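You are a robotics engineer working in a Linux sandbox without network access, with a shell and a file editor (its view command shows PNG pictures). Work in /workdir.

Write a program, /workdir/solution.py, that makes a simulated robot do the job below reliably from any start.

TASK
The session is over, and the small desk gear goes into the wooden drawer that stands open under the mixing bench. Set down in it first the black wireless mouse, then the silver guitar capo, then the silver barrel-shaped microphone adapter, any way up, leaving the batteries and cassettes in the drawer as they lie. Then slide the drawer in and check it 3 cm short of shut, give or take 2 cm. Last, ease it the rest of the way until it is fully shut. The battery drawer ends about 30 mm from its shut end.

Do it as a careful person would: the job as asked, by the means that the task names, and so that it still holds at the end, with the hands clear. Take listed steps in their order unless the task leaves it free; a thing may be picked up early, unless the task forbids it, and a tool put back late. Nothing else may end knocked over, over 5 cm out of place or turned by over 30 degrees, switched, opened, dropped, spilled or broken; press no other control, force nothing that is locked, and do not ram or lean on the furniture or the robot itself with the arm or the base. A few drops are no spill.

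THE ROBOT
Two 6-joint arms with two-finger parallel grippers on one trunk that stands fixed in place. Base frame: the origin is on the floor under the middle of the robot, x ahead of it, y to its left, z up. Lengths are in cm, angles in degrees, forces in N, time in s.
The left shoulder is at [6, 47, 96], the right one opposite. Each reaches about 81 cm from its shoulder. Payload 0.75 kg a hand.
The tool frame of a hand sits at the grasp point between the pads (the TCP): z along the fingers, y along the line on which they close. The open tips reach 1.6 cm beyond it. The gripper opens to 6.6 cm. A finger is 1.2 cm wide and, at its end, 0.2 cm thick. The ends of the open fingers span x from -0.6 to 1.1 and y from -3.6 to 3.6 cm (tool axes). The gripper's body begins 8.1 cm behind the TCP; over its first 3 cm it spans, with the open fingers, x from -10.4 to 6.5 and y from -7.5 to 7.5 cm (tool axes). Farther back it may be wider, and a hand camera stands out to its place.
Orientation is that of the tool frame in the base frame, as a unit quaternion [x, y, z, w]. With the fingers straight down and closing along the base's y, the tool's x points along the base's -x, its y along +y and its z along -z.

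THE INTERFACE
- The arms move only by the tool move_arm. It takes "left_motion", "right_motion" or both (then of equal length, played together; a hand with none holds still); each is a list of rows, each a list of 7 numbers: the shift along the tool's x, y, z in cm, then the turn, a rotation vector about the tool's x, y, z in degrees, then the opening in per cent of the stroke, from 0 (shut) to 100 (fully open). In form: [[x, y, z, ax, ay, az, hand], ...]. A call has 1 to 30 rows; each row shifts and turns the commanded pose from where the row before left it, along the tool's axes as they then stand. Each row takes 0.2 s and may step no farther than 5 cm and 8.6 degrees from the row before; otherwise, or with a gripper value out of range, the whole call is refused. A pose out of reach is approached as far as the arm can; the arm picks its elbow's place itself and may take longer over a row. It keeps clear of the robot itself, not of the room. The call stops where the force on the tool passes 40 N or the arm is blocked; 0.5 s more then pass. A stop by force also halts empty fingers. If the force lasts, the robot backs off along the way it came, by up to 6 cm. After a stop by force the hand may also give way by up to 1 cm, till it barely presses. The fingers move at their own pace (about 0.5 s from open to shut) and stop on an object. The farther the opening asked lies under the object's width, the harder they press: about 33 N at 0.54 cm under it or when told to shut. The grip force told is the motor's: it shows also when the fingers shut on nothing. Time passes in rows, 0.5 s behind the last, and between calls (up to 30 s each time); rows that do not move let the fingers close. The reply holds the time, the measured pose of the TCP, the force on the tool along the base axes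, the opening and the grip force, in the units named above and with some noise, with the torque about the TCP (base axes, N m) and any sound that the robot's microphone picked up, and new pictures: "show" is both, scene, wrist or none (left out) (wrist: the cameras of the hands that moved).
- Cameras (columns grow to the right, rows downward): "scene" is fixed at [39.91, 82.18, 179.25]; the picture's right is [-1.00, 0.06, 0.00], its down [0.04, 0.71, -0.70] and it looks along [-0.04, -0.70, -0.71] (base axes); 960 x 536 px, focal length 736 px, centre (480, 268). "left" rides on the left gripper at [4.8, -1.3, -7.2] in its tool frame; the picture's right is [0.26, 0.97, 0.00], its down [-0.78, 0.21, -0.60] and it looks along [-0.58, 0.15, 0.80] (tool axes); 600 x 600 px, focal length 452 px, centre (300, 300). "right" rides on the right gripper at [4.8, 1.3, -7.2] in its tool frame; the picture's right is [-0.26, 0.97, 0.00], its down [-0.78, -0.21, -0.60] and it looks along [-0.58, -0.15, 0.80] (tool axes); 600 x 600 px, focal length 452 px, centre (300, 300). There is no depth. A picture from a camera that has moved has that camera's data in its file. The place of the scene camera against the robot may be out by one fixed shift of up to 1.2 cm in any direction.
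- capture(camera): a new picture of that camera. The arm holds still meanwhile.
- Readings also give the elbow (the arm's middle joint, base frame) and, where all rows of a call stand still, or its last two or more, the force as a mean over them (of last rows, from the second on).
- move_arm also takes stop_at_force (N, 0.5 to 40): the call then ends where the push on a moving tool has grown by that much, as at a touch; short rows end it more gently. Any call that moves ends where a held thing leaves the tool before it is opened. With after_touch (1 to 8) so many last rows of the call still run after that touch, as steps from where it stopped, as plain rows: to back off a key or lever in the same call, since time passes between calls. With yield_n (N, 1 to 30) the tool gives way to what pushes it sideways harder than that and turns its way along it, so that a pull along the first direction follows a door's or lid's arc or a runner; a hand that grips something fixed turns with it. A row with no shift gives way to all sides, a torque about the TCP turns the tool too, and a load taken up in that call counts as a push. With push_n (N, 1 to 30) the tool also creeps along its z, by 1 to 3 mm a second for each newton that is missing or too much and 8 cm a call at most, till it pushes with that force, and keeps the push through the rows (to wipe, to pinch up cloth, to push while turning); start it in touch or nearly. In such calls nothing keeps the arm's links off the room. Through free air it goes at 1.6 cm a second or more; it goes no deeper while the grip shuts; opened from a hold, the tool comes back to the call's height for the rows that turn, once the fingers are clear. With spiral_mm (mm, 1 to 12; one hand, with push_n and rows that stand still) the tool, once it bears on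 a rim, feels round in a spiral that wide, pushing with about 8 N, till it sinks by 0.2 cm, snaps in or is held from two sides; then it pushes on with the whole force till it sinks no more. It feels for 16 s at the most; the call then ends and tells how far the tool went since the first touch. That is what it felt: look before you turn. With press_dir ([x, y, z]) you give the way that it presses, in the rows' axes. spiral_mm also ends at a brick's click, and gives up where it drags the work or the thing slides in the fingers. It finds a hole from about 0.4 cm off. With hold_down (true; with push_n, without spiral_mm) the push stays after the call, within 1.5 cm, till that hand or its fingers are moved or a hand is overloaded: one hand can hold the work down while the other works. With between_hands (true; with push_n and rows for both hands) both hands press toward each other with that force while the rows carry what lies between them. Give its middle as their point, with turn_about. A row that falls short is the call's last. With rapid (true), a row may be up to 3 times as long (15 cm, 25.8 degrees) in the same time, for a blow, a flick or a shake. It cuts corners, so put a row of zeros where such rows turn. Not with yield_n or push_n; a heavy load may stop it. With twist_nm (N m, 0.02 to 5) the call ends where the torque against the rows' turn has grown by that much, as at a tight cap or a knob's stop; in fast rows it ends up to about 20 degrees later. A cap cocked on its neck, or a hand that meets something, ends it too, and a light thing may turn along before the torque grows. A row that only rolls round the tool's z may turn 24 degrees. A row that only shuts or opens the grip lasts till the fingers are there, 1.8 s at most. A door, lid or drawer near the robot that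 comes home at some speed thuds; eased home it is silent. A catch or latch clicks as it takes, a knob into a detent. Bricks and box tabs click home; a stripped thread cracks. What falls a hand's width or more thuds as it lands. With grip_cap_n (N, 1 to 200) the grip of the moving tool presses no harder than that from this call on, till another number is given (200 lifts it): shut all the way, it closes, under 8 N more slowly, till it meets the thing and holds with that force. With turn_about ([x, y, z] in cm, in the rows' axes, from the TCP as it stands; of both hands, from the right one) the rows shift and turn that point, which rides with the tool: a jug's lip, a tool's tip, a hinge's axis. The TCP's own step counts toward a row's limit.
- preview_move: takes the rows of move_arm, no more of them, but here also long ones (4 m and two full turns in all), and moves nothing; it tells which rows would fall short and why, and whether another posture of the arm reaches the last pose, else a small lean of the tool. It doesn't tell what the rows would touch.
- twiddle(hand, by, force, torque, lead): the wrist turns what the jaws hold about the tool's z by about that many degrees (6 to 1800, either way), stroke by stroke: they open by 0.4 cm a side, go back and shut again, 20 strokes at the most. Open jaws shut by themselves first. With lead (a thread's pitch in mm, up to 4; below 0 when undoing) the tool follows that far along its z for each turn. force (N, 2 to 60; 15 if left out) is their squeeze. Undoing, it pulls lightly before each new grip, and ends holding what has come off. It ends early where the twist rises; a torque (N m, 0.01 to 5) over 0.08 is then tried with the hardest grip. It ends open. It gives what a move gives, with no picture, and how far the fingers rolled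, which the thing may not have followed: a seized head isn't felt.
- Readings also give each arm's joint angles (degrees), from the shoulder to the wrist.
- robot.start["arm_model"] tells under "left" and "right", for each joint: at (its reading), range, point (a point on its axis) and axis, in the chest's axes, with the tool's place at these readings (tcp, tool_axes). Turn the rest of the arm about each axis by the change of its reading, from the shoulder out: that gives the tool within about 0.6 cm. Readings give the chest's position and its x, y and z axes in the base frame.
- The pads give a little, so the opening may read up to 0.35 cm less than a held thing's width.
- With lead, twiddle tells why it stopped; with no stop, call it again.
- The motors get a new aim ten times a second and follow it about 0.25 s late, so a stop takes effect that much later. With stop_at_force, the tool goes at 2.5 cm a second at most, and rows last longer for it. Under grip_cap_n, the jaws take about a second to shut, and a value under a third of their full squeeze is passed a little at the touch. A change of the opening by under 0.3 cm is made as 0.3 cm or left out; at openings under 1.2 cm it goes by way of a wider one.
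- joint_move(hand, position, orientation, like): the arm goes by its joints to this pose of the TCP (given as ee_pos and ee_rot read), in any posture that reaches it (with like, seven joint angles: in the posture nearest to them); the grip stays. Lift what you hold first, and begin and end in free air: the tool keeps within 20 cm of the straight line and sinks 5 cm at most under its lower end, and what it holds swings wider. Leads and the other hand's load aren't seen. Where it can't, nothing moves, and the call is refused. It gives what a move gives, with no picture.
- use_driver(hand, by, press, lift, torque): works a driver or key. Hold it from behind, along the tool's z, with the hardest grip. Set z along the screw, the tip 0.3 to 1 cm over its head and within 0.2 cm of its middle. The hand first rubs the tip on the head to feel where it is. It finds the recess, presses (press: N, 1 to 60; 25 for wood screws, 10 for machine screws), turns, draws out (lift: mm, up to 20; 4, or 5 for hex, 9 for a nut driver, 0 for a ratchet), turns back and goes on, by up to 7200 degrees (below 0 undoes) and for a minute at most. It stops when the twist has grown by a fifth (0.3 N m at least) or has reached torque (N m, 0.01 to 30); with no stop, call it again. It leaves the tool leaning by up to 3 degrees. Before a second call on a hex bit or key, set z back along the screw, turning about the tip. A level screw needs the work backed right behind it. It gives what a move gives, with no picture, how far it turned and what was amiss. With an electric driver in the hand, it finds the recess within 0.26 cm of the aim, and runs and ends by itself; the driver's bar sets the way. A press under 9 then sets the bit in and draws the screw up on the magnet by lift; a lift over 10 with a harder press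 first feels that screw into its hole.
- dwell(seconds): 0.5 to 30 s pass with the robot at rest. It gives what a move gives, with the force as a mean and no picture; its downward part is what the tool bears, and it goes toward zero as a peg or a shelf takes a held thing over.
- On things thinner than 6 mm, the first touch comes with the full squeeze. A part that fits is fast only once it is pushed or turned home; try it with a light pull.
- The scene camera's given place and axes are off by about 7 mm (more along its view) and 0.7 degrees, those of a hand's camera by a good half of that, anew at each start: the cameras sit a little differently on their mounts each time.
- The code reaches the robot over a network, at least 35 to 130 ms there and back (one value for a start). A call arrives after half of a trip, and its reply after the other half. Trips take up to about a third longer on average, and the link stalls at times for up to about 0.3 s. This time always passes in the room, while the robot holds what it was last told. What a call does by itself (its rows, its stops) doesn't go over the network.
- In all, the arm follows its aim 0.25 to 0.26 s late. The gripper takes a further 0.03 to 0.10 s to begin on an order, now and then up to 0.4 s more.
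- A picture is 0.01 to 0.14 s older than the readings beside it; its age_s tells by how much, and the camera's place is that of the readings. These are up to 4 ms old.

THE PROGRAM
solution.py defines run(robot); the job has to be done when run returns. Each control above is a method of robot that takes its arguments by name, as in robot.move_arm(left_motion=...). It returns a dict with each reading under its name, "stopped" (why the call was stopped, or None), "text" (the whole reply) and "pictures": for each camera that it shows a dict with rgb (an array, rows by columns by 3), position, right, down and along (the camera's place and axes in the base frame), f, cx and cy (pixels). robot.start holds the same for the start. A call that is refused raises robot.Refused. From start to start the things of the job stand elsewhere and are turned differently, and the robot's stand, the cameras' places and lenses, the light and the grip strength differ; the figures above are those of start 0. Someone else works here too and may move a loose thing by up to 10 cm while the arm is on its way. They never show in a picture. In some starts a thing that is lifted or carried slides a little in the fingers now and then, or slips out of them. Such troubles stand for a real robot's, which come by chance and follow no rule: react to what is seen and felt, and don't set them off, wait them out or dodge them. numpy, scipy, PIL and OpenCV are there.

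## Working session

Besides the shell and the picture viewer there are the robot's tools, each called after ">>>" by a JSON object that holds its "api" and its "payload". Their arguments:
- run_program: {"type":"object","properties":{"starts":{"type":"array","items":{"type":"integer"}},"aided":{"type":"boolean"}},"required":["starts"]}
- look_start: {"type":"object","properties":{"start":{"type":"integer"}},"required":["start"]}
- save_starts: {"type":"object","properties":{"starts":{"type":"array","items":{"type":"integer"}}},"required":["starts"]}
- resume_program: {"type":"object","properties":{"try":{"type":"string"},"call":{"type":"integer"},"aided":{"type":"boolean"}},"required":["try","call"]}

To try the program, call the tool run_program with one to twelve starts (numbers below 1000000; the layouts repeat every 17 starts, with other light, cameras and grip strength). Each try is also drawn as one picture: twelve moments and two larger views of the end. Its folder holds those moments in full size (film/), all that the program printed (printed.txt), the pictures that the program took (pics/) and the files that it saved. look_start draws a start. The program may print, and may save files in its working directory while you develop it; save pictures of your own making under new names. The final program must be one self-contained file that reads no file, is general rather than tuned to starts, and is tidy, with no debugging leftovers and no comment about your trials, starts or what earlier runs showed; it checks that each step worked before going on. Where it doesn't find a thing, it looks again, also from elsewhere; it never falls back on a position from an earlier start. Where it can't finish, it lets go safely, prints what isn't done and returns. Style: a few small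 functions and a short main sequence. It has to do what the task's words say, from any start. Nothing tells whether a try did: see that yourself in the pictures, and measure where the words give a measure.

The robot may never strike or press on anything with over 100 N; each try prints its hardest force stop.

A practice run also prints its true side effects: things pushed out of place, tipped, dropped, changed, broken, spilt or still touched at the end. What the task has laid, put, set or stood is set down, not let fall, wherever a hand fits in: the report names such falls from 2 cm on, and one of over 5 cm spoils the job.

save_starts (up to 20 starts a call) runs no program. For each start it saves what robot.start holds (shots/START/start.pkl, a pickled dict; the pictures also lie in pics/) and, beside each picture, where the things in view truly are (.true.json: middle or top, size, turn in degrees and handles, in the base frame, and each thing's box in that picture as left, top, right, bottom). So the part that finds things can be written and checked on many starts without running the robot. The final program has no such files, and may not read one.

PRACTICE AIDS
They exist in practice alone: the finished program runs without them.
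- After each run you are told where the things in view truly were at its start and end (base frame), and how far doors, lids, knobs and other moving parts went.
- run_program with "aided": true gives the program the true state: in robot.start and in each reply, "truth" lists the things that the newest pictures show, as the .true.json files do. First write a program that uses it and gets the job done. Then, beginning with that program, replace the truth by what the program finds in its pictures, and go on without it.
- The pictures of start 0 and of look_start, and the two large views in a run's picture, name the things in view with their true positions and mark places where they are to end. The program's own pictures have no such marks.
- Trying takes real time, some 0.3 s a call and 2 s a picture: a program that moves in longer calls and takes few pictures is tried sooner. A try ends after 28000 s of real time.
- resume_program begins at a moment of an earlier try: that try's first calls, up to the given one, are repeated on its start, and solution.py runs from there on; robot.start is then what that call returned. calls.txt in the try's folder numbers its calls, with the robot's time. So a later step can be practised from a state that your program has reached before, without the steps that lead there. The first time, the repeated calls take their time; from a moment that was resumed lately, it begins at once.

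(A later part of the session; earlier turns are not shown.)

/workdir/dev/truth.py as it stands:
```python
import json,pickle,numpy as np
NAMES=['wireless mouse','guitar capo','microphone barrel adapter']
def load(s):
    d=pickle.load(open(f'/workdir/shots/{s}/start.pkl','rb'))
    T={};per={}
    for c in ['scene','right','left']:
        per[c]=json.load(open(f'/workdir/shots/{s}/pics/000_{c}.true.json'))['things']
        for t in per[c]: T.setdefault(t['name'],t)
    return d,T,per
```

View /workdir/dev/m1.png

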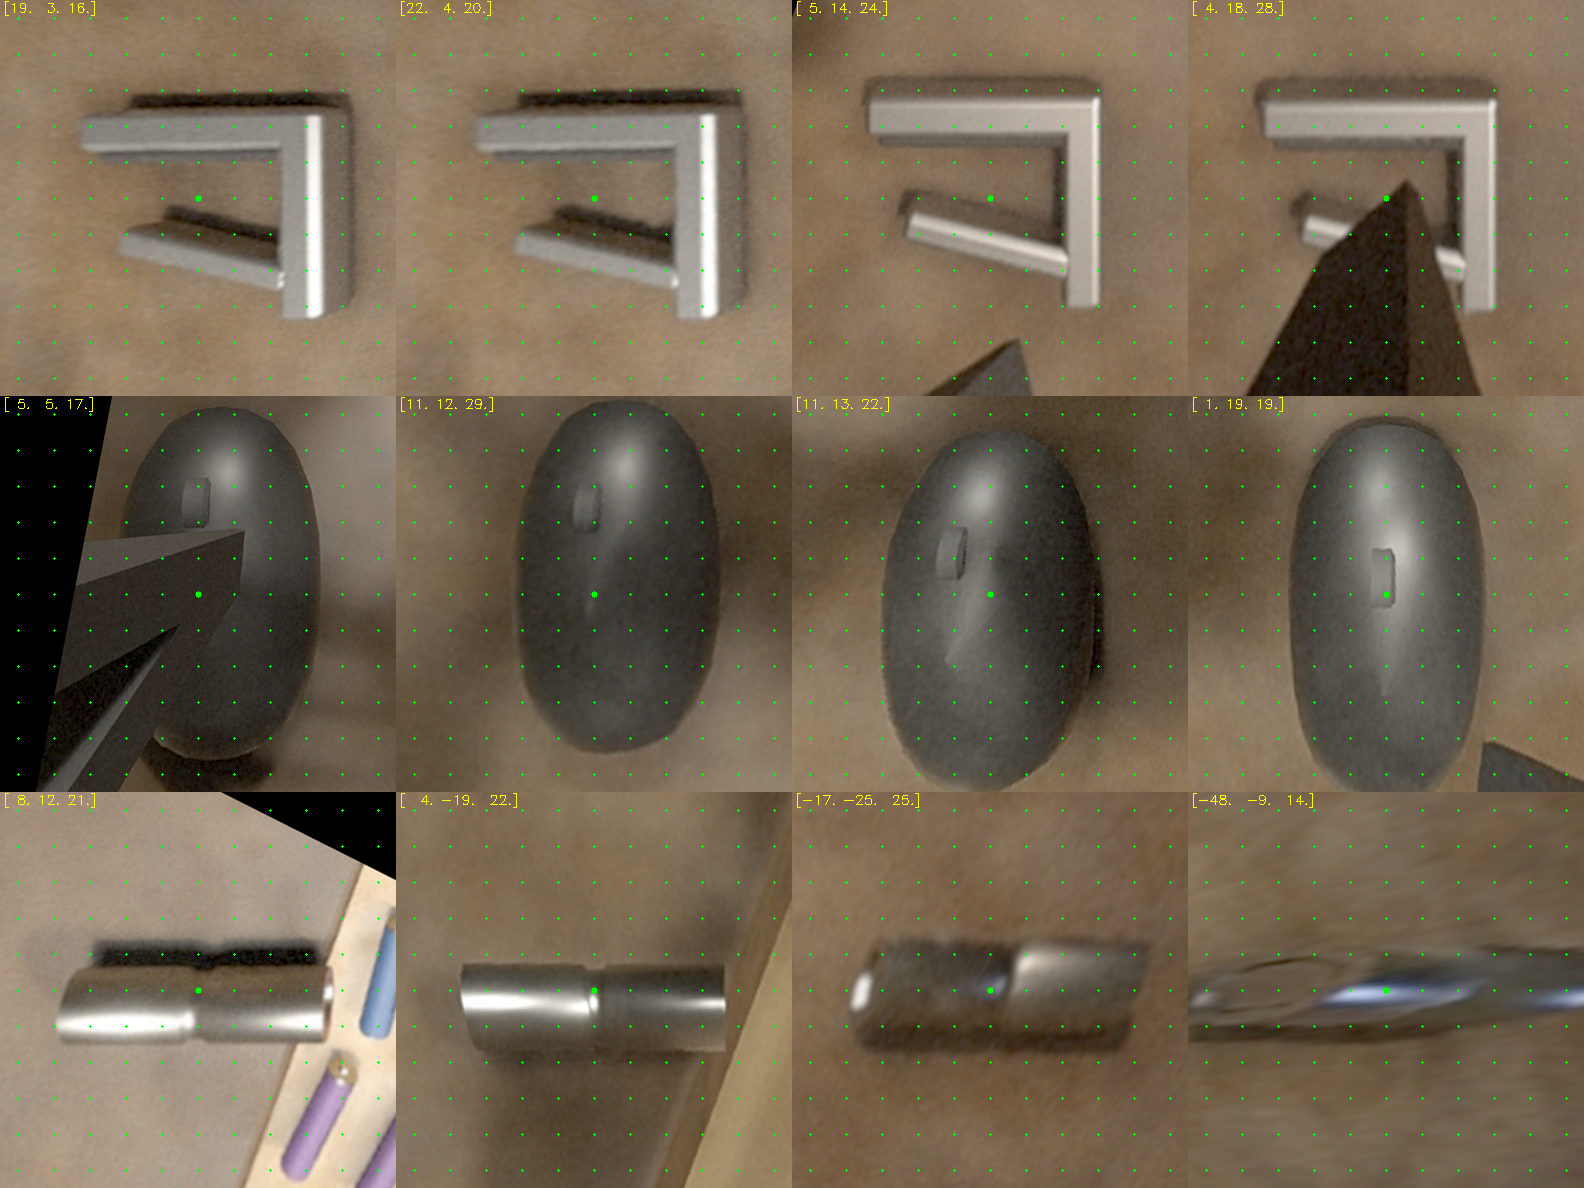

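```bash
cd /workdir; df -h . | tail -1; du -sh runs; mkdir -p src; cat > src/a_head.py <<'E'
"""Put the mouse, the capo and the adapter into the open drawer, check it short of shut, then shut it.

Lengths are in cm and angles in degrees. A pose is a 4 x 4 matrix, in the base frame unless said otherwise.
The bench frame lies on the floor under the bench's front edge, level with the middle of the drawer;
its x points into the bench.
"""
from collections import namedtuple
from itertools import combinations, product

import cv2
import numpy as np
from scipy.optimize import minimize
from scipy.spatial import Delaunay, cKDTree
from scipy.spatial.transform import Rotation

# ---------------------------------------------------------------- geometry


def turn(axes, *angles):
    """Poses that turn about the given moving axes; the angles may be arrays."""
    angles = np.stack(np.broadcast_arrays(*angles), -1)
    poses = np.tile(np.eye(4), (angles[..., 0].size, 1, 1))
    poses[:, :3, :3] = Rotation.from_euler(axes, angles.reshape(len(poses), -1), degrees=True).as_matrix()
    return poses.reshape(angles.shape[:-1] + (4, 4))


def shift(x=0.0, y=0.0, z=0.0):
    """Poses that only shift; the lengths may be arrays."""
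    offsets = np.stack(np.broadcast_arrays(x, y, z), -1)
    poses = np.tile(np.eye(4), offsets.shape[:-1] + (1, 1))
    poses[..., :3, 3] = offsets
    return poses


def carry(poses, points):
    """The points (n x 3) as each of the poses places them."""
    return np.asarray(points) @ np.swapaxes(poses[..., :3, :3], -1, -2) + poses[..., None, :3, 3]


def grid(*axes):
    """All combinations of the values on the axes, one per row."""
    return np.stack(np.meshgrid(*axes, indexing="ij"), -1).reshape(-1, len(axes)).astype(float)


def block(xs, ys, zs, step=0.6):
    """Points that fill a box."""
    return grid(*(np.linspace(a, b, int(np.ceil((b - a) / step)) + 1) for a, b in (xs, ys, zs)))


def heading(poses, axis=0):
    return np.degrees(np.arctan2(poses[..., 1, axis], poses[..., 0, axis]))


def hand_turn(yaw, pitch, roll=0.0):
    """Fingers down, then tipped forward by pitch and sideways by roll; forward is at the heading yaw."""
    return turn("ZXY", yaw, roll, 180.0 - np.asarray(pitch))


E
cat > src/b_arm.py <<'E'
# ---------------------------------------------------------------- the arms

UPPER_ARM, FOREARM, WRIST_TO_TCP, ELBOW_OFFSET = 30.594, 30.0, 19.97, 11.31
JOINT_LOW = np.array([-150, -80, 22, -140, 12, -165])
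JOINT_HIGH = np.array([150, 67.5, 160, 140, 120, 165])
STROKE = 6.6
PAD = np.array([0.45, 0.0, 0.8])
View = namedtuple("View", "arm joints picture")


class Arm:
    """One arm. Poses are true ones: the readings, corrected by the calibration in `error`."""

    def __init__(self, robot, side):
        self.robot, self.side, self.reply = robot, side, robot.start
        self.sign = 1 if side == "left" else -1
        self.shoulder = np.array([6.0, 47.0 * self.sign, 96.0])
        self.error = np.zeros(12)  # six joint offsets, then the shift and the turn of the camera on its mount
        self.opening = STROKE

    def forward(self, joints):
        base, lift, bend, roll, tip, spin = np.moveaxis(joints, -1, 0)
        elbow = shift(*self.shoulder) @ turn("ZY", base, lift + ELBOW_OFFSET) @ shift(z=UPPER_ARM)
        wrist = elbow @ turn("Y", bend - ELBOW_OFFSET) @ shift(z=FOREARM)
        return wrist @ turn("ZYZ", roll, tip, spin) @ shift(z=WRIST_TO_TCP)

    def inverse(self, poses):
        x, y, z = np.moveaxis(poses[..., :3, 3] - WRIST_TO_TCP * poses[..., :3, 2] - self.shoulder, -1, 0)
        bend = np.arccos(np.clip((x * x + y * y + z * z - UPPER_ARM**2 - FOREARM**2) / (2 * UPPER_ARM * FOREARM), -1, 1))
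        lift = np.arctan2(np.hypot(x, y), z) - np.arctan2(FOREARM * np.sin(bend), UPPER_ARM + FOREARM * np.cos(bend))
        base, lift, bend = np.degrees([np.arctan2(y, x), lift, bend])
        m = turn("YZ", -lift - bend, -base) @ poses
        wrist = np.degrees([np.arctan2(m[..., 1, 2], m[..., 0, 2]), np.arccos(np.clip(m[..., 2, 2], -1, 1)),
                            np.arctan2(m[..., 2, 1], -m[..., 2, 0])])
        return np.stack([base, lift - ELBOW_OFFSET, bend + ELBOW_OFFSET, *wrist], -1)

    def reaches(self, poses):
        joints = self.inverse(poses)
        return ((joints > JOINT_LOW) & (joints < JOINT_HIGH)).all(-1)

    def read_joints(self):
        return np.delete(self.reply[self.side + "_joint angles"], 2) * [-self.sign, 1, 1, -self.sign, 1, -self.sign]

    def pose(self):
        return self.forward(self.read_joints() + self.error[:6])

    def width(self):
        return self.reply[self.side + "_width"]

    def send(self, steps, **options):
        """Play steps (poses, each relative to the one before). False if they were cut short."""
        turns = Rotation.from_matrix(steps[:, :3, :3]).as_rotvec(degrees=True)
        rows = np.c_[steps[:, :3, 3], turns, np.full(len(steps), 100 * self.opening / STROKE)].tolist()
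        for first in range(0, len(rows), 30):
            self.reply = self.robot.move_arm(**{self.side + "_motion": rows[first:first + 30]}, **options)
            if self.reply["stopped"]:
                return False
        return True

    def steps(self, goals, pace):
        """Steps of at most `pace` cm that lead through the goals, joint by joint."""
        path = [self.read_joints()]
        for joints in self.inverse(np.array(goals)) - self.error[:6]:
            way = self.forward(np.linspace(path[-1], joints, 21))[:, :3, 3]
            length = 20 * np.linalg.norm(np.diff(way, axis=0), axis=1).max()
            count = int(max(length / pace, np.abs(joints - path[-1]).sum() / 8)) + 1
            path += list(np.linspace(path[-1], joints, count + 1)[1:])
        poses = self.forward(np.array(path + path[-1:]))
        return np.linalg.inv(poses[:-1]) @ poses[1:]

    def move(self, *goals, pace=3.0, within=None):
        """Go through the goals; with `within`, work against the joints' friction till that near the last one."""
        done = self.send(self.steps(goals, pace))
        for _ in range(8 if within else 0):
            if np.linalg.norm((self.pose() - goals[-1])[:3, 3]) < within:
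                break
            done = self.send(self.steps(goals[-1:], pace))
        return done

    def grip(self, opening, **options):
        self.opening = opening
        self.send(np.tile(np.eye(4), (3, 1, 1)), **options)

    def look(self):
        return View(self, self.read_joints(), self.robot.capture(camera=self.side)["pictures"][self.side])


E
cat > src/c_cal.py <<'E'
# ---------------------------------------------------------------- calibration

ERROR_SPREAD = np.array([2, 0.6, 0.6, 5, 2, 3] + [0.4] * 6)
SURVEY = [(36, 44, 106, 5, 5, 0), (48, 32, 100, -20, 15, 10), (30, 24, 110, -5, -5, 0), (48, 30, 98, -75, 12, 0),
          (36, 20, 108, -45, 10, -18), (26, 6, 106, 5, 0, 10), (42, 8, 100, 10, 12, 15), (42, 14, 100, 50, 8, 20)]


def camera(view, error=None):
    """The true pose of the camera that took a view: x to the right, y down, z along."""
    arm, joints, picture = view
    error = arm.error if error is None else error
    told = np.eye(4)
    told[:3] = np.transpose([picture[key] for key in ("right", "down", "along", "position")])
    mount = np.linalg.inv(arm.forward(joints)) @ told
    return arm.forward(joints + error[:6]) @ shift(*error[6:9]) @ mount @ turn("XYZ", *error[9:])


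def project(view, points):
    """Columns and rows of the points in a view."""
    seen = carry(np.linalg.inv(camera(view)), points)
    return seen[..., :2] / np.maximum(seen[..., 2:], 0.5) * view.picture["f"] + centre_of(view.picture)


def centre_of(picture):
    return np.array([picture["cx"], picture["cy"]]) - 0.5


def features(picture):
    """Rays to the picture's key points, and their descriptors."""
    grey = (255 * (cv2.cvtColor(picture["rgb"], cv2.COLOR_RGB2GRAY) / 255) ** 0.7).astype(np.uint8)
    keys, codes = cv2.SIFT_create(1500, contrastThreshold=0.02).detectAndCompute(grey, None)
    if len(keys) < 2:
        return np.zeros((2, 3)), np.zeros((2, 128))
    rays = np.c_[np.array([key.pt for key in keys]) - 0.25 - centre_of(picture), np.full(len(keys), picture["f"])]
    return rays / np.linalg.norm(rays, axis=1, keepdims=True), np.sqrt(codes / codes.sum(1, keepdims=True))


def matches(views):
    """For each point found in two views: the views' numbers and the two rays. The fingers are left out."""
    found = []
    for (i, (rays, codes)), (j, (other_rays, other_codes)) in combinations(enumerate(features(v.picture) for v in views), 2):
        gaps = 1 - codes @ other_codes.T
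        partner, least = gaps.argmin(1), np.partition(gaps, 1, axis=1)
        good = (least[:, 0] < 0.55 * least[:, 1]) & (gaps.argmin(0)[partner] == np.arange(len(gaps)))
        good &= np.linalg.norm(rays - other_rays[partner], axis=1) > 0.01
        found.append(np.c_[np.full((good.sum(), 2), (i, j)), rays[good], other_rays[partner[good]]])
    found = np.vstack(found)
    return found[:, :2].T.astype(int), np.stack([found[:, 2:5], found[:, 5:]])


def calibrate(arms, views):
    """Fit both arms' errors so that rays to the same point meet. Gives the number of pairs that do."""
    numbers, rays = matches(views)

    def misses(errors):
        poses = np.array([camera(v, errors.reshape(2, -1)[arms.index(v.arm)]) for v in views])[numbers]
        first, second = (poses[..., :3, :3] @ rays[..., None])[..., 0]
        normals = np.cross(poses[1, :, :3, 3] - poses[0, :, :3, 3], [first, second])
        return views[0].picture["f"] * (normals[0] * second).sum(1) / np.sqrt((normals**2).sum((0, 2)))

    errors, spread = np.zeros(24), np.tile(ERROR_SPREAD, 2)
    for scale in np.geomspace(25, 0.8, 16):
        miss = misses(errors)
        slopes = np.transpose([misses(errors + 1e-3 * unit) - miss for unit in np.eye(24)]) / 1e-3
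        weighted = slopes.T / (2 * scale * (1 + (miss / scale) ** 2)) ** 2
        errors = errors - np.linalg.solve(weighted @ slopes + np.diag(spread**-2), weighted @ miss + errors / spread**2)
    arms[0].error, arms[1].error = errors.reshape(2, -1)
    return int((np.abs(misses(errors)) < 1.5).sum())


def survey_pose(arm, number):
    x, y, z, yaw, pitch, roll = SURVEY[number]
    return shift(x, arm.sign * y, z) @ hand_turn(arm.sign * yaw, pitch, arm.sign * roll)


def park(arm):
    arm.move(shift(30, 50 * arm.sign, 108) @ hand_turn(0, 5))


def survey(arms):
    """Each hand in turn looks over the place in front of the robot from several sides."""
    views = []
    for arm in arms:
        park(arm)
    for arm in arms:
        for number in range(len(SURVEY)):
            arm.move(survey_pose(arm, number))
            views.append(arm.look())
        park(arm)
    return views


E
cat > dev/t1.py <<'E'
import sys; sys.path.insert(0,'/workdir/dev')
exec(''.join(open(f'/workdir/src/{n}.py').read() for n in('a_head','b_arm','c_cal')))
from truth import load
np.set_printoptions(precision=1,suppress=True)
d,T,_=load(0)
class R: start=d
for side in('left','right'):
    a=Arm(R,side); print(a.pose()[:3,3],d[side+'_ee_pos'],a.inverse(a.pose())-a.read_joints())
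    for k in range(len(SURVEY)):
        P=survey_pose(a,k); c=P@shift(4.8,-1.3*a.sign,-7.2); al=P[:3,:3]@[-0.45,0.15*a.sign,0.88]
        print(a.inverse(P),a.reaches(P),'aim',c[:3,3]+al*(82-c[2,3])/al[2])
E
python3 dev/t1.py
```

```text
/dev/vda        252G  1.9G   80G   3% /
398M	runs
[ 35.4  68.4 101.5] [35.37, 68.33, 101.49] [ 0. -0.  0. -0.  0.  0.]
[ -6.4 -14.2 105.5   1.   83.8 -11.4] True aim [49.5 49.4 82. ]
[-24.5   8.   93.3  12.   64.8  -6.9] True aim [65.2 33.2 82. ]
[-42.   -2.2  85.1  -3.1 101.  -37.5] True aim [40.6 27.6 82. ]
[-17.6  14.9  86.4 -10.6  72.4  60. ] True aim [53.9 19.5 82. ]
[-32.5   3.4  84.5 -19.6  86.1  11.3] True aim [46.5  4.7 82. ]
[-65.5  28.3  50.    3.6 111.1 -69.4] True aim [36.9 15.5 82. ]
[-53.7  48.1  27.8  18.7 111.2 -56.4] True aim [54.9 19.1 82. ]
[-45.1  49.9  24.9   7.7 125.5 -90.3] False aim [42.4 30.8 82. ]
[ 32.3 -14.6 102.1] [32.27, -14.6, 102.13] [ 0.  0. -0. -0.  0.  0.]
[  6.4 -14.2 105.5  -1.   83.8  11.4] True aim [ 49.5 -49.4  82. ]
[ 24.5   8.   93.3 -12.   64.8   6.9] True aim [ 65.2 -33.2  82. ]
[ 42.   -2.2  85.1   3.1 101.   37.5] True aim [ 40.6 -27.6  82. ]
[ 17.6  14.9  86.4  10.6  72.4 -60. ] True aim [ 53.9 -19.5  82. ]
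[ 32.5   3.4  84.5  19.6  86.1 -11.3] True aim [46.5 -4.7 82. ]
[ 65.5  28.3  50.   -3.6 111.1  69.4] True aim [ 36.9 -15.5  82. ]
[ 53.7  48.1  27.8 -18.7 111.2  56.4] True aim [ 54.9 -19.1  82. ]
[ 45.1  49.9  24.9  -7.7 125.5  90.3] False aim [ 42.4 -30.8  82. ]
```

```bash
cd /workdir && ls -la . src dev runs && cat src/a_head.py src/b_arm.py src/c_cal.py
```

```text
.:
total 40
drwxr-xr-x  8 agent agent 4096 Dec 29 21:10 .
drwxr-xr-x 22 root  root  4096 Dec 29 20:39 ..
drwxr-xr-x  2 agent agent 4096 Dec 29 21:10 dev
drwxr-xr-x  2 agent agent 4096 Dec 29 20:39 pics
drwxr-xr-x  7 agent agent 4096 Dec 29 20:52 runs
drwxr-xr-x 19 agent agent 4096 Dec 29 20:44 shots
-rw-r--r--  1 agent agent 4162 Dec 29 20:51 solution.py
drwxr-xr-x  2 agent agent 4096 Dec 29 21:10 src
drwxr-xr-x  3 agent agent 4096 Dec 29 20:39 start0

dev:
total 7624
drwxr-xr-x 2 agent agent    4096 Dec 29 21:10 .
drwxr-xr-x 8 agent agent    4096 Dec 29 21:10 ..
-rw-r--r-- 1 agent agent    2580 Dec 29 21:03 cal.py
-rw-r--r-- 1 agent agent     804 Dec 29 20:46 crop.py
-rw-r--r-- 1 agent agent    1269 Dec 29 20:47 exp1.py
-rw-r--r-- 1 agent agent    1671 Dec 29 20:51 exp2.py
-rw-r--r-- 1 agent agent    2121 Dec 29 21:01 fit1.py
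-rw-r--r-- 1 agent agent    2187 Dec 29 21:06 fit2.py
-rw-r--r-- 1 agent agent    2491 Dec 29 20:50 lib.py
-rw-r--r-- 1 agent agent 1968767 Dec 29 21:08 m1.png
-rw-r--r-- 1 agent agent 1256647 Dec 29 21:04 m2.png
-rw-r--r-- 1 agent agent 2233636 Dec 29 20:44 m3.png
-rw-r--r-- 1 agent agent 2227639 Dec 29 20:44 m4.png
-rw-r--r-- 1 agent agent    5854 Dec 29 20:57 mask.png
-rw-r--r-- 1 agent agent     607 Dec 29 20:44 mont.py
-rw-r--r-- 1 agent agent    1585 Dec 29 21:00 o3.txt
-rw-r--r-- 1 agent agent    1136 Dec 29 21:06 o4.txt
-rw-r--r-- 1 agent agent    1512 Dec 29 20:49 pnp.py
-rw-r--r-- 1 agent agent     254 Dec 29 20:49 pnp0.py
-rw-r--r-- 1 agent agent    1371 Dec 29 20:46 reach.py
-rw-r--r-- 1 agent agent    4201 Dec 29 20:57 sfm.py
-rw-r--r-- 1 agent agent    1234 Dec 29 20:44 summ.py
-rw-r--r-- 1 agent agent     564 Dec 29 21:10 t1.py
-rw-r--r-- 1 agent agent     385 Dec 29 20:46 truth.py
-rw-r--r-- 1 agent agent     589 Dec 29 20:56 v1.py
-rw-r--r-- 1 agent agent    1956 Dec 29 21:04 v2.py
-rw-r--r-- 1 agent agent    1171 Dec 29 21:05 v3.py
-rw-r--r-- 1 agent agent    1378 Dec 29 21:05 v4.py
-rw-r--r-- 1 agent agent    1048 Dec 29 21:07 v5.py
-rw-r--r-- 1 agent agent    1560 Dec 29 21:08 v6.py

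runs:
total 28
drwxr-xr-x 7 agent agent 4096 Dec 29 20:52 .
drwxr-xr-x 8 agent agent 4096 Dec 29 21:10 ..
drwxr-xr-x 4 agent agent 4096 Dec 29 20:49 002_start0
drwxr-xr-x 4 agent agent 4096 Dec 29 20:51 003_start3
drwxr-xr-x 4 agent agent 4096 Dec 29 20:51 003_start4
drwxr-xr-x 4 agent agent 4096 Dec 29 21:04 004_start3
drwxr-xr-x 4 agent agent 4096 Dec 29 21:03 004_start4

src:
total 28
drwxr-xr-x 2 agent agent 4096 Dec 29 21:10 .
drwxr-xr-x 8 agent agent 4096 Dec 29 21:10 ..
-rw-r--r-- 1 agent agent 2153 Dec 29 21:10 a_head.py
-rw-r--r-- 1 agent agent 4282 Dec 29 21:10 b_arm.py
-rw-r--r-- 1 agent agent 4206 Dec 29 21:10 c_cal.py
"""Put the mouse, the capo and the adapter into the open drawer, check it short of shut, then shut it.

Lengths are in cm and angles in degrees. A pose is a 4 x 4 matrix, in the base frame unless said otherwise.
The bench frame lies on the floor under the bench's front edge, level with the middle of the drawer;
its x points into the bench.
"""
from collections import namedtuple
from itertools import combinations, product

import cv2
import numpy as np
from scipy.optimize import minimize
from scipy.spatial import Delaunay, cKDTree
from scipy.spatial.transform import Rotation

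# ---------------------------------------------------------------- geometry


def turn(axes, *angles):
    """Poses that turn about the given moving axes; the angles may be arrays."""
    angles = np.stack(np.broadcast_arrays(*angles), -1)
    poses = np.tile(np.eye(4), (angles[..., 0].size, 1, 1))
    poses[:, :3, :3] = Rotation.from_euler(axes, angles.reshape(len(poses), -1), degrees=True).as_matrix()
    return poses.reshape(angles.shape[:-1] + (4, 4))


def shift(x=0.0, y=0.0, z=0.0):
    """Poses that only shift; the lengths may be arrays."""
    offsets = np.stack(np.broadcast_arrays(x, y, z), -1)
    poses = np.tile(np.eye(4), offsets.shape[:-1] + (1, 1))
    poses[..., :3, 3] = offsets
    return poses


def carry(poses, points):
    """The points (n x 3) as each of the poses places them."""
    return np.asarray(points) @ np.swapaxes(poses[..., :3, :3], -1, -2) + poses[..., None, :3, 3]


def grid(*axes):
    """All combinations of the values on the axes, one per row."""
    return np.stack(np.meshgrid(*axes, indexing="ij"), -1).reshape(-1, len(axes)).astype(float)


def block(xs, ys, zs, step=0.6):
    """Points that fill a box."""
    return grid(*(np.linspace(a, b, int(np.ceil((b - a) / step)) + 1) for a, b in (xs, ys, zs)))


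def heading(poses, axis=0):
    return np.degrees(np.arctan2(poses[..., 1, axis], poses[..., 0, axis]))


def hand_turn(yaw, pitch, roll=0.0):
    """Fingers down, then tipped forward by pitch and sideways by roll; forward is at the heading yaw."""
    return turn("ZXY", yaw, roll, 180.0 - np.asarray(pitch))


# ---------------------------------------------------------------- the arms

UPPER_ARM, FOREARM, WRIST_TO_TCP, ELBOW_OFFSET = 30.594, 30.0, 19.97, 11.31
JOINT_LOW = np.array([-150, -80, 22, -140, 12, -165])
JOINT_HIGH = np.array([150, 67.5, 160, 140, 120, 165])
STROKE = 6.6
PAD = np.array([0.45, 0.0, 0.8])
View = namedtuple("View", "arm joints picture")


class Arm:
    """One arm. Poses are true ones: the readings, corrected by the calibration in `error`."""

    def __init__(self, robot, side):
        self.robot, self.side, self.reply = robot, side, robot.start
        self.sign = 1 if side == "left" else -1
        self.shoulder = np.array([6.0, 47.0 * self.sign, 96.0])
        self.error = np.zeros(12)  # six joint offsets, then the shift and the turn of the camera on its mount
        self.opening = STROKE

    def forward(self, joints):
        base, lift, bend, roll, tip, spin = np.moveaxis(joints, -1, 0)
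        elbow = shift(*self.shoulder) @ turn("ZY", base, lift + ELBOW_OFFSET) @ shift(z=UPPER_ARM)
        wrist = elbow @ turn("Y", bend - ELBOW_OFFSET) @ shift(z=FOREARM)
        return wrist @ turn("ZYZ", roll, tip, spin) @ shift(z=WRIST_TO_TCP)

    def inverse(self, poses):
        x, y, z = np.moveaxis(poses[..., :3, 3] - WRIST_TO_TCP * poses[..., :3, 2] - self.shoulder, -1, 0)
        bend = np.arccos(np.clip((x * x + y * y + z * z - UPPER_ARM**2 - FOREARM**2) / (2 * UPPER_ARM * FOREARM), -1, 1))
        lift = np.arctan2(np.hypot(x, y), z) - np.arctan2(FOREARM * np.sin(bend), UPPER_ARM + FOREARM * np.cos(bend))
        base, lift, bend = np.degrees([np.arctan2(y, x), lift, bend])
        m = turn("YZ", -lift - bend, -base) @ poses
        wrist = np.degrees([np.arctan2(m[..., 1, 2], m[..., 0, 2]), np.arccos(np.clip(m[..., 2, 2], -1, 1)),
                            np.arctan2(m[..., 2, 1], -m[..., 2, 0])])
        return np.stack([base, lift - ELBOW_OFFSET, bend + ELBOW_OFFSET, *wrist], -1)

    def reaches(self, poses):
        joints = self.inverse(poses)
        return ((joints > JOINT_LOW) & (joints < JOINT_HIGH)).all(-1)

    def read_joints(self):
        return np.delete(self.reply[self.side + "_joint angles"], 2) * [-self.sign, 1, 1, -self.sign, 1, -self.sign]

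    def pose(self):
        return self.forward(self.read_joints() + self.error[:6])

    def width(self):
        return self.reply[self.side + "_width"]

    def send(self, steps, **options):
        """Play steps (poses, each relative to the one before). False if they were cut short."""
        turns = Rotation.from_matrix(steps[:, :3, :3]).as_rotvec(degrees=True)
        rows = np.c_[steps[:, :3, 3], turns, np.full(len(steps), 100 * self.opening / STROKE)].tolist()
        for first in range(0, len(rows), 30):
            self.reply = self.robot.move_arm(**{self.side + "_motion": rows[first:first + 30]}, **options)
            if self.reply["stopped"]:
                return False
        return True

    def steps(self, goals, pace):
        """Steps of at most `pace` cm that lead through the goals, joint by joint."""
        path = [self.read_joints()]
        for joints in self.inverse(np.array(goals)) - self.error[:6]:
            way = self.forward(np.linspace(path[-1], joints, 21))[:, :3, 3]
            length = 20 * np.linalg.norm(np.diff(way, axis=0), axis=1).max()
            count = int(max(length / pace, np.abs(joints - path[-1]).sum() / 8)) + 1
            path += list(np.linspace(path[-1], joints, count + 1)[1:])
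        poses = self.forward(np.array(path + path[-1:]))
        return np.linalg.inv(poses[:-1]) @ poses[1:]

    def move(self, *goals, pace=3.0, within=None):
        """Go through the goals; with `within`, work against the joints' friction till that near the last one."""
        done = self.send(self.steps(goals, pace))
        for _ in range(8 if within else 0):
            if np.linalg.norm((self.pose() - goals[-1])[:3, 3]) < within:
                break
            done = self.send(self.steps(goals[-1:], pace))
        return done

    def grip(self, opening, **options):
        self.opening = opening
        self.send(np.tile(np.eye(4), (3, 1, 1)), **options)

    def look(self):
        return View(self, self.read_joints(), self.robot.capture(camera=self.side)["pictures"][self.side])


# ---------------------------------------------------------------- calibration

ERROR_SPREAD = np.array([2, 0.6, 0.6, 5, 2, 3] + [0.4] * 6)
SURVEY = [(36, 44, 106, 5, 5, 0), (48, 32, 100, -20, 15, 10), (30, 24, 110, -5, -5, 0), (48, 30, 98, -75, 12, 0),
          (36, 20, 108, -45, 10, -18), (26, 6, 106, 5, 0, 10), (42, 8, 100, 10, 12, 15), (42, 14, 100, 50, 8, 20)]


def camera(view, error=None):
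    """The true pose of the camera that took a view: x to the right, y down, z along."""
    arm, joints, picture = view
    error = arm.error if error is None else error
    told = np.eye(4)
    told[:3] = np.transpose([picture[key] for key in ("right", "down", "along", "position")])
    mount = np.linalg.inv(arm.forward(joints)) @ told
    return arm.forward(joints + error[:6]) @ shift(*error[6:9]) @ mount @ turn("XYZ", *error[9:])


def project(view, points):
    """Columns and rows of the points in a view."""
    seen = carry(np.linalg.inv(camera(view)), points)
    return seen[..., :2] / np.maximum(seen[..., 2:], 0.5) * view.picture["f"] + centre_of(view.picture)


def centre_of(picture):
    return np.array([picture["cx"], picture["cy"]]) - 0.5


def features(picture):
    """Rays to the picture's key points, and their descriptors."""
    grey = (255 * (cv2.cvtColor(picture["rgb"], cv2.COLOR_RGB2GRAY) / 255) ** 0.7).astype(np.uint8)
    keys, codes = cv2.SIFT_create(1500, contrastThreshold=0.02).detectAndCompute(grey, None)
    if len(keys) < 2:
        return np.zeros((2, 3)), np.zeros((2, 128))
    rays = np.c_[np.array([key.pt for key in keys]) - 0.25 - centre_of(picture), np.full(len(keys), picture["f"])]
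    return rays / np.linalg.norm(rays, axis=1, keepdims=True), np.sqrt(codes / codes.sum(1, keepdims=True))


def matches(views):
    """For each point found in two views: the views' numbers and the two rays. The fingers are left out."""
    found = []
    for (i, (rays, codes)), (j, (other_rays, other_codes)) in combinations(enumerate(features(v.picture) for v in views), 2):
        gaps = 1 - codes @ other_codes.T
        partner, least = gaps.argmin(1), np.partition(gaps, 1, axis=1)
        good = (least[:, 0] < 0.55 * least[:, 1]) & (gaps.argmin(0)[partner] == np.arange(len(gaps)))
        good &= np.linalg.norm(rays - other_rays[partner], axis=1) > 0.01
        found.append(np.c_[np.full((good.sum(), 2), (i, j)), rays[good], other_rays[partner[good]]])
    found = np.vstack(found)
    return found[:, :2].T.astype(int), np.stack([found[:, 2:5], found[:, 5:]])


def calibrate(arms, views):
    """Fit both arms' errors so that rays to the same point meet. Gives the number of pairs that do."""
    numbers, rays = matches(views)

    def misses(errors):
        poses = np.array([camera(v, errors.reshape(2, -1)[arms.index(v.arm)]) for v in views])[numbers]
        first, second = (poses[..., :3, :3] @ rays[..., None])[..., 0]
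        normals = np.cross(poses[1, :, :3, 3] - poses[0, :, :3, 3], [first, second])
        return views[0].picture["f"] * (normals[0] * second).sum(1) / np.sqrt((normals**2).sum((0, 2)))

    errors, spread = np.zeros(24), np.tile(ERROR_SPREAD, 2)
    for scale in np.geomspace(25, 0.8, 16):
        miss = misses(errors)
        slopes = np.transpose([misses(errors + 1e-3 * unit) - miss for unit in np.eye(24)]) / 1e-3
        weighted = slopes.T / (2 * scale * (1 + (miss / scale) ** 2)) ** 2
        errors = errors - np.linalg.solve(weighted @ slopes + np.diag(spread**-2), weighted @ miss + errors / spread**2)
    arms[0].error, arms[1].error = errors.reshape(2, -1)
    return int((np.abs(misses(errors)) < 1.5).sum())


def survey_pose(arm, number):
    x, y, z, yaw, pitch, roll = SURVEY[number]
    return shift(x, arm.sign * y, z) @ hand_turn(arm.sign * yaw, pitch, arm.sign * roll)


def park(arm):
    arm.move(shift(30, 50 * arm.sign, 108) @ hand_turn(0, 5))


def survey(arms):
    """Each hand in turn looks over the place in front of the robot from several sides."""
    views = []
    for arm in arms:
        park(arm)
    for arm in arms:
        for number in range(len(SURVEY)):
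            arm.move(survey_pose(arm, number))
            views.append(arm.look())
        park(arm)
    return views
```

```bash
cd /workdir && cat dev/truth.py dev/summ.py dev/mont.py dev/t1.py dev/lib.py && cat shots/0/pics/*scene.true.json | head -100
```

```text
import json,pickle,numpy as np
NAMES=['wireless mouse','guitar capo','microphone barrel adapter']
def load(s):
    d=pickle.load(open(f'/workdir/shots/{s}/start.pkl','rb'))
    T={};per={}
    for c in ['scene','right','left']:
        per[c]=json.load(open(f'/workdir/shots/{s}/pics/000_{c}.true.json'))['things']
        for t in per[c]: T.setdefault(t['name'],t)
    return d,T,per
import json,pickle,sys,glob,os
import numpy as np
for s in sorted(int(os.path.basename(p)) for p in glob.glob('shots/*')):
    d=pickle.load(open(f'shots/{s}/start.pkl','rb'))
    T={}
    cells=[]
    for c in ['scene','right','left']:
        for t in json.load(open(f'shots/{s}/pics/000_{c}.true.json'))['things']:
            if t['name']=='rechargeable cell': cells.append(tuple(t['centre']))
            else: T.setdefault(t['name'],t)
    print('==',s,'R',d['right_ee_pos'],'L',d['left_ee_pos'],'cam',d['pictures']['scene']['position'],d['pictures']['scene']['along'],d['pictures']['scene']['f'], d['pictures']['right']['f'],d['chest position'])
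    for n,t in T.items():
        if n in('wireless mouse','guitar capo','microphone barrel adapter'): print('   ',n,t['centre'],t['size'],t['yaw'],t['tilt'])
        elif n=='battery drawer': print('   ',n,t['centre'],t['handles'],t['axis'],t['now'],t['shut_open'])
        elif n=='battery drawer tray': print('   ',n,t['top'],t['size'],t['yaw'])
    c=np.array(sorted(set(cells)))
    print('    cells',len(c),(c.min(0),c.max(0)) if len(c) else None, [n for n in T if n not in('wireless mouse','guitar capo','microphone barrel adapter','battery drawer','battery drawer tray')])
import sys,cv2,numpy as np
def mont(files,cols,scale,out):
    ims=[cv2.resize(cv2.imread(f),None,fx=scale,fy=scale,interpolation=cv2.INTER_AREA) for f in files]
    for im,f in zip(ims,files): cv2.putText(im,f[-30:],(3,12),0,0.4,(0,255,255),1)
    h=max(i.shape[0] for i in ims); w=max(i.shape[1] for i in ims)
    rows=(len(ims)+cols-1)//cols
    M=np.zeros((rows*h,cols*w,3),np.uint8)
    for k,im in enumerate(ims): M[k//cols*h:k//cols*h+im.shape[0],k%cols*w:k%cols*w+im.shape[1]]=im
    cv2.imwrite(out,M)
if __name__=='__main__':
    mont(sys.argv[4:],int(sys.argv[2]),float(sys.argv[3]),sys.argv[1])
import sys; sys.path.insert(0,'/workdir/dev')
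exec(''.join(open(f'/workdir/src/{n}.py').read() for n in('a_head','b_arm','c_cal')))
from truth import load
np.set_printoptions(precision=1,suppress=True)
d,T,_=load(0)
class R: start=d
for side in('left','right'):
    a=Arm(R,side); print(a.pose()[:3,3],d[side+'_ee_pos'],a.inverse(a.pose())-a.read_joints())
    for k in range(len(SURVEY)):
        P=survey_pose(a,k); c=P@shift(4.8,-1.3*a.sign,-7.2); al=P[:3,:3]@[-0.45,0.15*a.sign,0.88]
        print(a.inverse(P),a.reaches(P),'aim',c[:3,3]+al*(82-c[2,3])/al[2])
import pickle, os
import numpy as np, cv2
from scipy.spatial.transform import Rotation as Rot
np.set_printoptions(precision=2, suppress=True, linewidth=160)
SH={'left':np.array([6,47,96.]),'right':np.array([6,-47,96.])}
def pose(r,h): return np.array(r[h+'_ee_pos']), Rot.from_quat(r[h+'_ee_rot']).as_matrix()
def orient(yaw,pitch=0,roll=0):
    base=np.diag([-1.,1,-1])
    return Rot.from_euler('ZYX',[yaw,-pitch,roll],degrees=True).as_matrix()@base
def rows(p0,R0,p1,R1,grip,step=3,turn=7):
    rv=Rot.from_matrix(R0.T@R1).as_rotvec()
    n=max(1,int(np.ceil(max(np.linalg.norm(p1-p0)/step,np.degrees(np.linalg.norm(rv))/turn))))
    out=[]
    for k in range(n):
        Rk=R0@Rot.from_rotvec(rv*k/n).as_matrix()
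        out.append([*map(float,Rk.T@(p1-p0)/n),*map(float,np.degrees(rv)/n),grip])
    return out
LOG=[]
def log(tag,r,**kw):
    d=dict(r); d['tag']=tag; d.update(kw); LOG.append(d)
def dump():
    pickle.dump(LOG,open('log.pkl','wb'))
UP,FORE,HAND,BEND=30.594,30.0,19.97,11.31
SG={'left':np.array([-1,1,1,-1,1,-1]),'right':np.ones(6)}
LIM=np.array([[-175,175],[-104,70],[BEND,178],[-175,175],[-105,126],[-175,175]])
def Rx(a): return Rot.from_euler('x',a,degrees=True).as_matrix()
def Ry(a): return Rot.from_euler('y',a,degrees=True).as_matrix()
def Rz(a): return Rot.from_euler('z',a,degrees=True).as_matrix()
def joints(r,h): return np.delete(r[h+'_joint angles'],2)*SG[h]
def fk(h,q,full=False):
    A=Rz(q[0]); e=SH[h]+A@Ry(q[1]+BEND)[:,2]*UP
    F=A@Ry(q[1]+q[2]); w=e+F[:,2]*FORE
    W=F@Rz(q[3])@Ry(q[4]); R=W@Rz(q[5]); p=w+R[:,2]*HAND
    if full: return p,R,[SH[h],SH[h],e,w,w,w],[A[:,2],A[:,1],A[:,1],F[:,2],W[:,1],R[:,2]]
    return p,R
def ik(h,p,R):
    d=p-R[:,2]*HAND-SH[h]; L=np.linalg.norm(d)
    if L>UP+FORE-1e-3: return None
    yaw=np.degrees(np.arctan2(d[1],d[0])); lean=np.degrees(np.arccos(d[2]/L))
    a=np.degrees(np.arccos((L*L+UP*UP-FORE*FORE)/(2*L*UP))); b=np.degrees(np.arccos((L*L-UP*UP-FORE*FORE)/(2*UP*FORE)))
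    q1=lean-a-BEND; q2=b+BEND
    e=Rot.from_matrix((Rz(yaw)@Ry(q1+q2)).T@R).as_euler('ZYZ',degrees=True)
    return np.array([yaw,q1,q2,*e])
def margin(q): return -99 if q is None else np.min(np.r_[q-LIM[:,0],LIM[:,1]-q])
def goto(robot,r,h,p,R,grip=100,tol=0.25,n=4,show=None,**kw):
    for k in range(n):
        pm,Rm=pose(r,h)
        if k and np.linalg.norm(p-pm)<tol: break
        rw=rows(pm,Rm,p,R,grip,**kw)
        for i in range(0,len(rw),28): r=robot.move_arm(**{h+'_motion':rw[i:i+28]+[[0]*6+[grip]]})
    return r
{"time_s": 0.0, "things": [{"name": "wireless mouse", "centre": [60.1, 19.6, 85.5], "size": [5.2, 8.0, 3.0], "yaw": 148.0, "tilt": 0, "foot_top_z": [84.0, 87.0], "box": [293, 386, 346, 440]}, {"name": "battery drawer tray", "top": [49.8, -8.0, 71.6], "size": [40.0, 36.0], "yaw": -90.0}, {"name": "guitar capo", "centre": [64.0, -11.7, 84.6], "size": [6.7, 6.0, 1.2], "yaw": 72.0, "tilt": 0, "foot_top_z": [84.0, 85.2], "box": [292, 254, 338, 283]}, {"name": "microphone barrel adapter", "centre": [66.6, -20.2, 84.9], "size": [7.0, 1.8, 1.8], "yaw": -169.0, "tilt": 0, "foot_top_z": [84.0, 85.8], "box": [286, 225, 326, 241]}, {"name": "battery drawer", "centre": [44.0, -8.0, 73.6], "handles": [[25.4, -8.0, 75.0]], "moves": "slides", "axis": [-1.0, 0.0, 0.0], "now": 22.0, "shut_open": [0.0, 30.0], "box": [390, 209, 534, 430]}, {"name": "rechargeable cell", "centre": [34.5, -6.2, 72.3], "size": [5.0, 1.3, 1.3], "yaw": -81.0, "tilt": 0, "foot_top_z": [71.6, 72.9], "box": [474, 316, 487, 340]}, {"name": "rechargeable cell", "centre": [37.9, -5.7, 72.3], "size": [5.0, 1.3, 1.3], "yaw": -81.0, "tilt": 0, "foot_top_z": [71.6, 72.9], "box": [457, 318, 469, 343]}, {"name": "rechargeable cell", "centre": [41.0, -6.0, 72.3], "size": [5.0, 1.3, 1.3], "yaw": -93.0, "tilt":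 0, "foot_top_z": [71.6, 72.9], "box": [442, 318, 450, 342]}, {"name": "rechargeable cell", "centre": [44.2, -5.7, 72.3], "size": [5.0, 1.3, 1.3], "yaw": -83.0, "tilt": 0, "foot_top_z": [71.6, 72.9], "box": [424, 320, 434, 344]}, {"name": "rechargeable cell", "centre": [34.7, 1.3, 72.3], "size": [5.0, 1.3, 1.3], "yaw": -90.0, "tilt": 0, "foot_top_z": [71.6, 72.9], "box": [477, 347, 487, 373]}, {"name": "rechargeable cell", "centre": [37.9, 1.2, 72.3], "size": [5.0, 1.3, 1.3], "yaw": -81.0, "tilt": 0, "foot_top_z": [71.6, 72.9], "box": [458, 347, 471, 373]}, {"name": "rechargeable cell", "centre": [47.2, -6.2, 72.3], "size": [5.0, 1.3, 1.3], "yaw": -85.0, "tilt": 0, "foot_top_z": [71.6, 72.9], "box": [408, 318, 418, 342]}, {"name": "rechargeable cell", "centre": [41.5, 1.3, 72.3], "size": [5.0, 1.3, 1.3], "yaw": -94.0, "tilt": 0, "foot_top_z": [71.6, 72.9], "box": [439, 348, 449, 374]}, {"name": "rechargeable cell", "centre": [44.4, 1.2, 72.3], "size": [5.0, 1.3, 1.3], "yaw": -99.0, "tilt": 0, "foot_top_z": [71.6, 72.9], "box": [422, 348, 434, 374]}, {"name": "rechargeable cell", "centre": [47.9, 0.7, 72.3], "size": [5.0, 1.3, 1.3], "yaw": -97.0, "tilt": 0, "foot_top_z": [71.6, 72.9], "box": [403, 347, 414, 373]}, {"name": "rechargeable cell", "centre": [34.8, 7.8, 72.3], "size": [5.0, 1.3, 1.3], "yaw": -94.0, "tilt": 0, "foot_top_z": [71.6, 72.9], "box": [479, 376, 488, 387]}]}
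```

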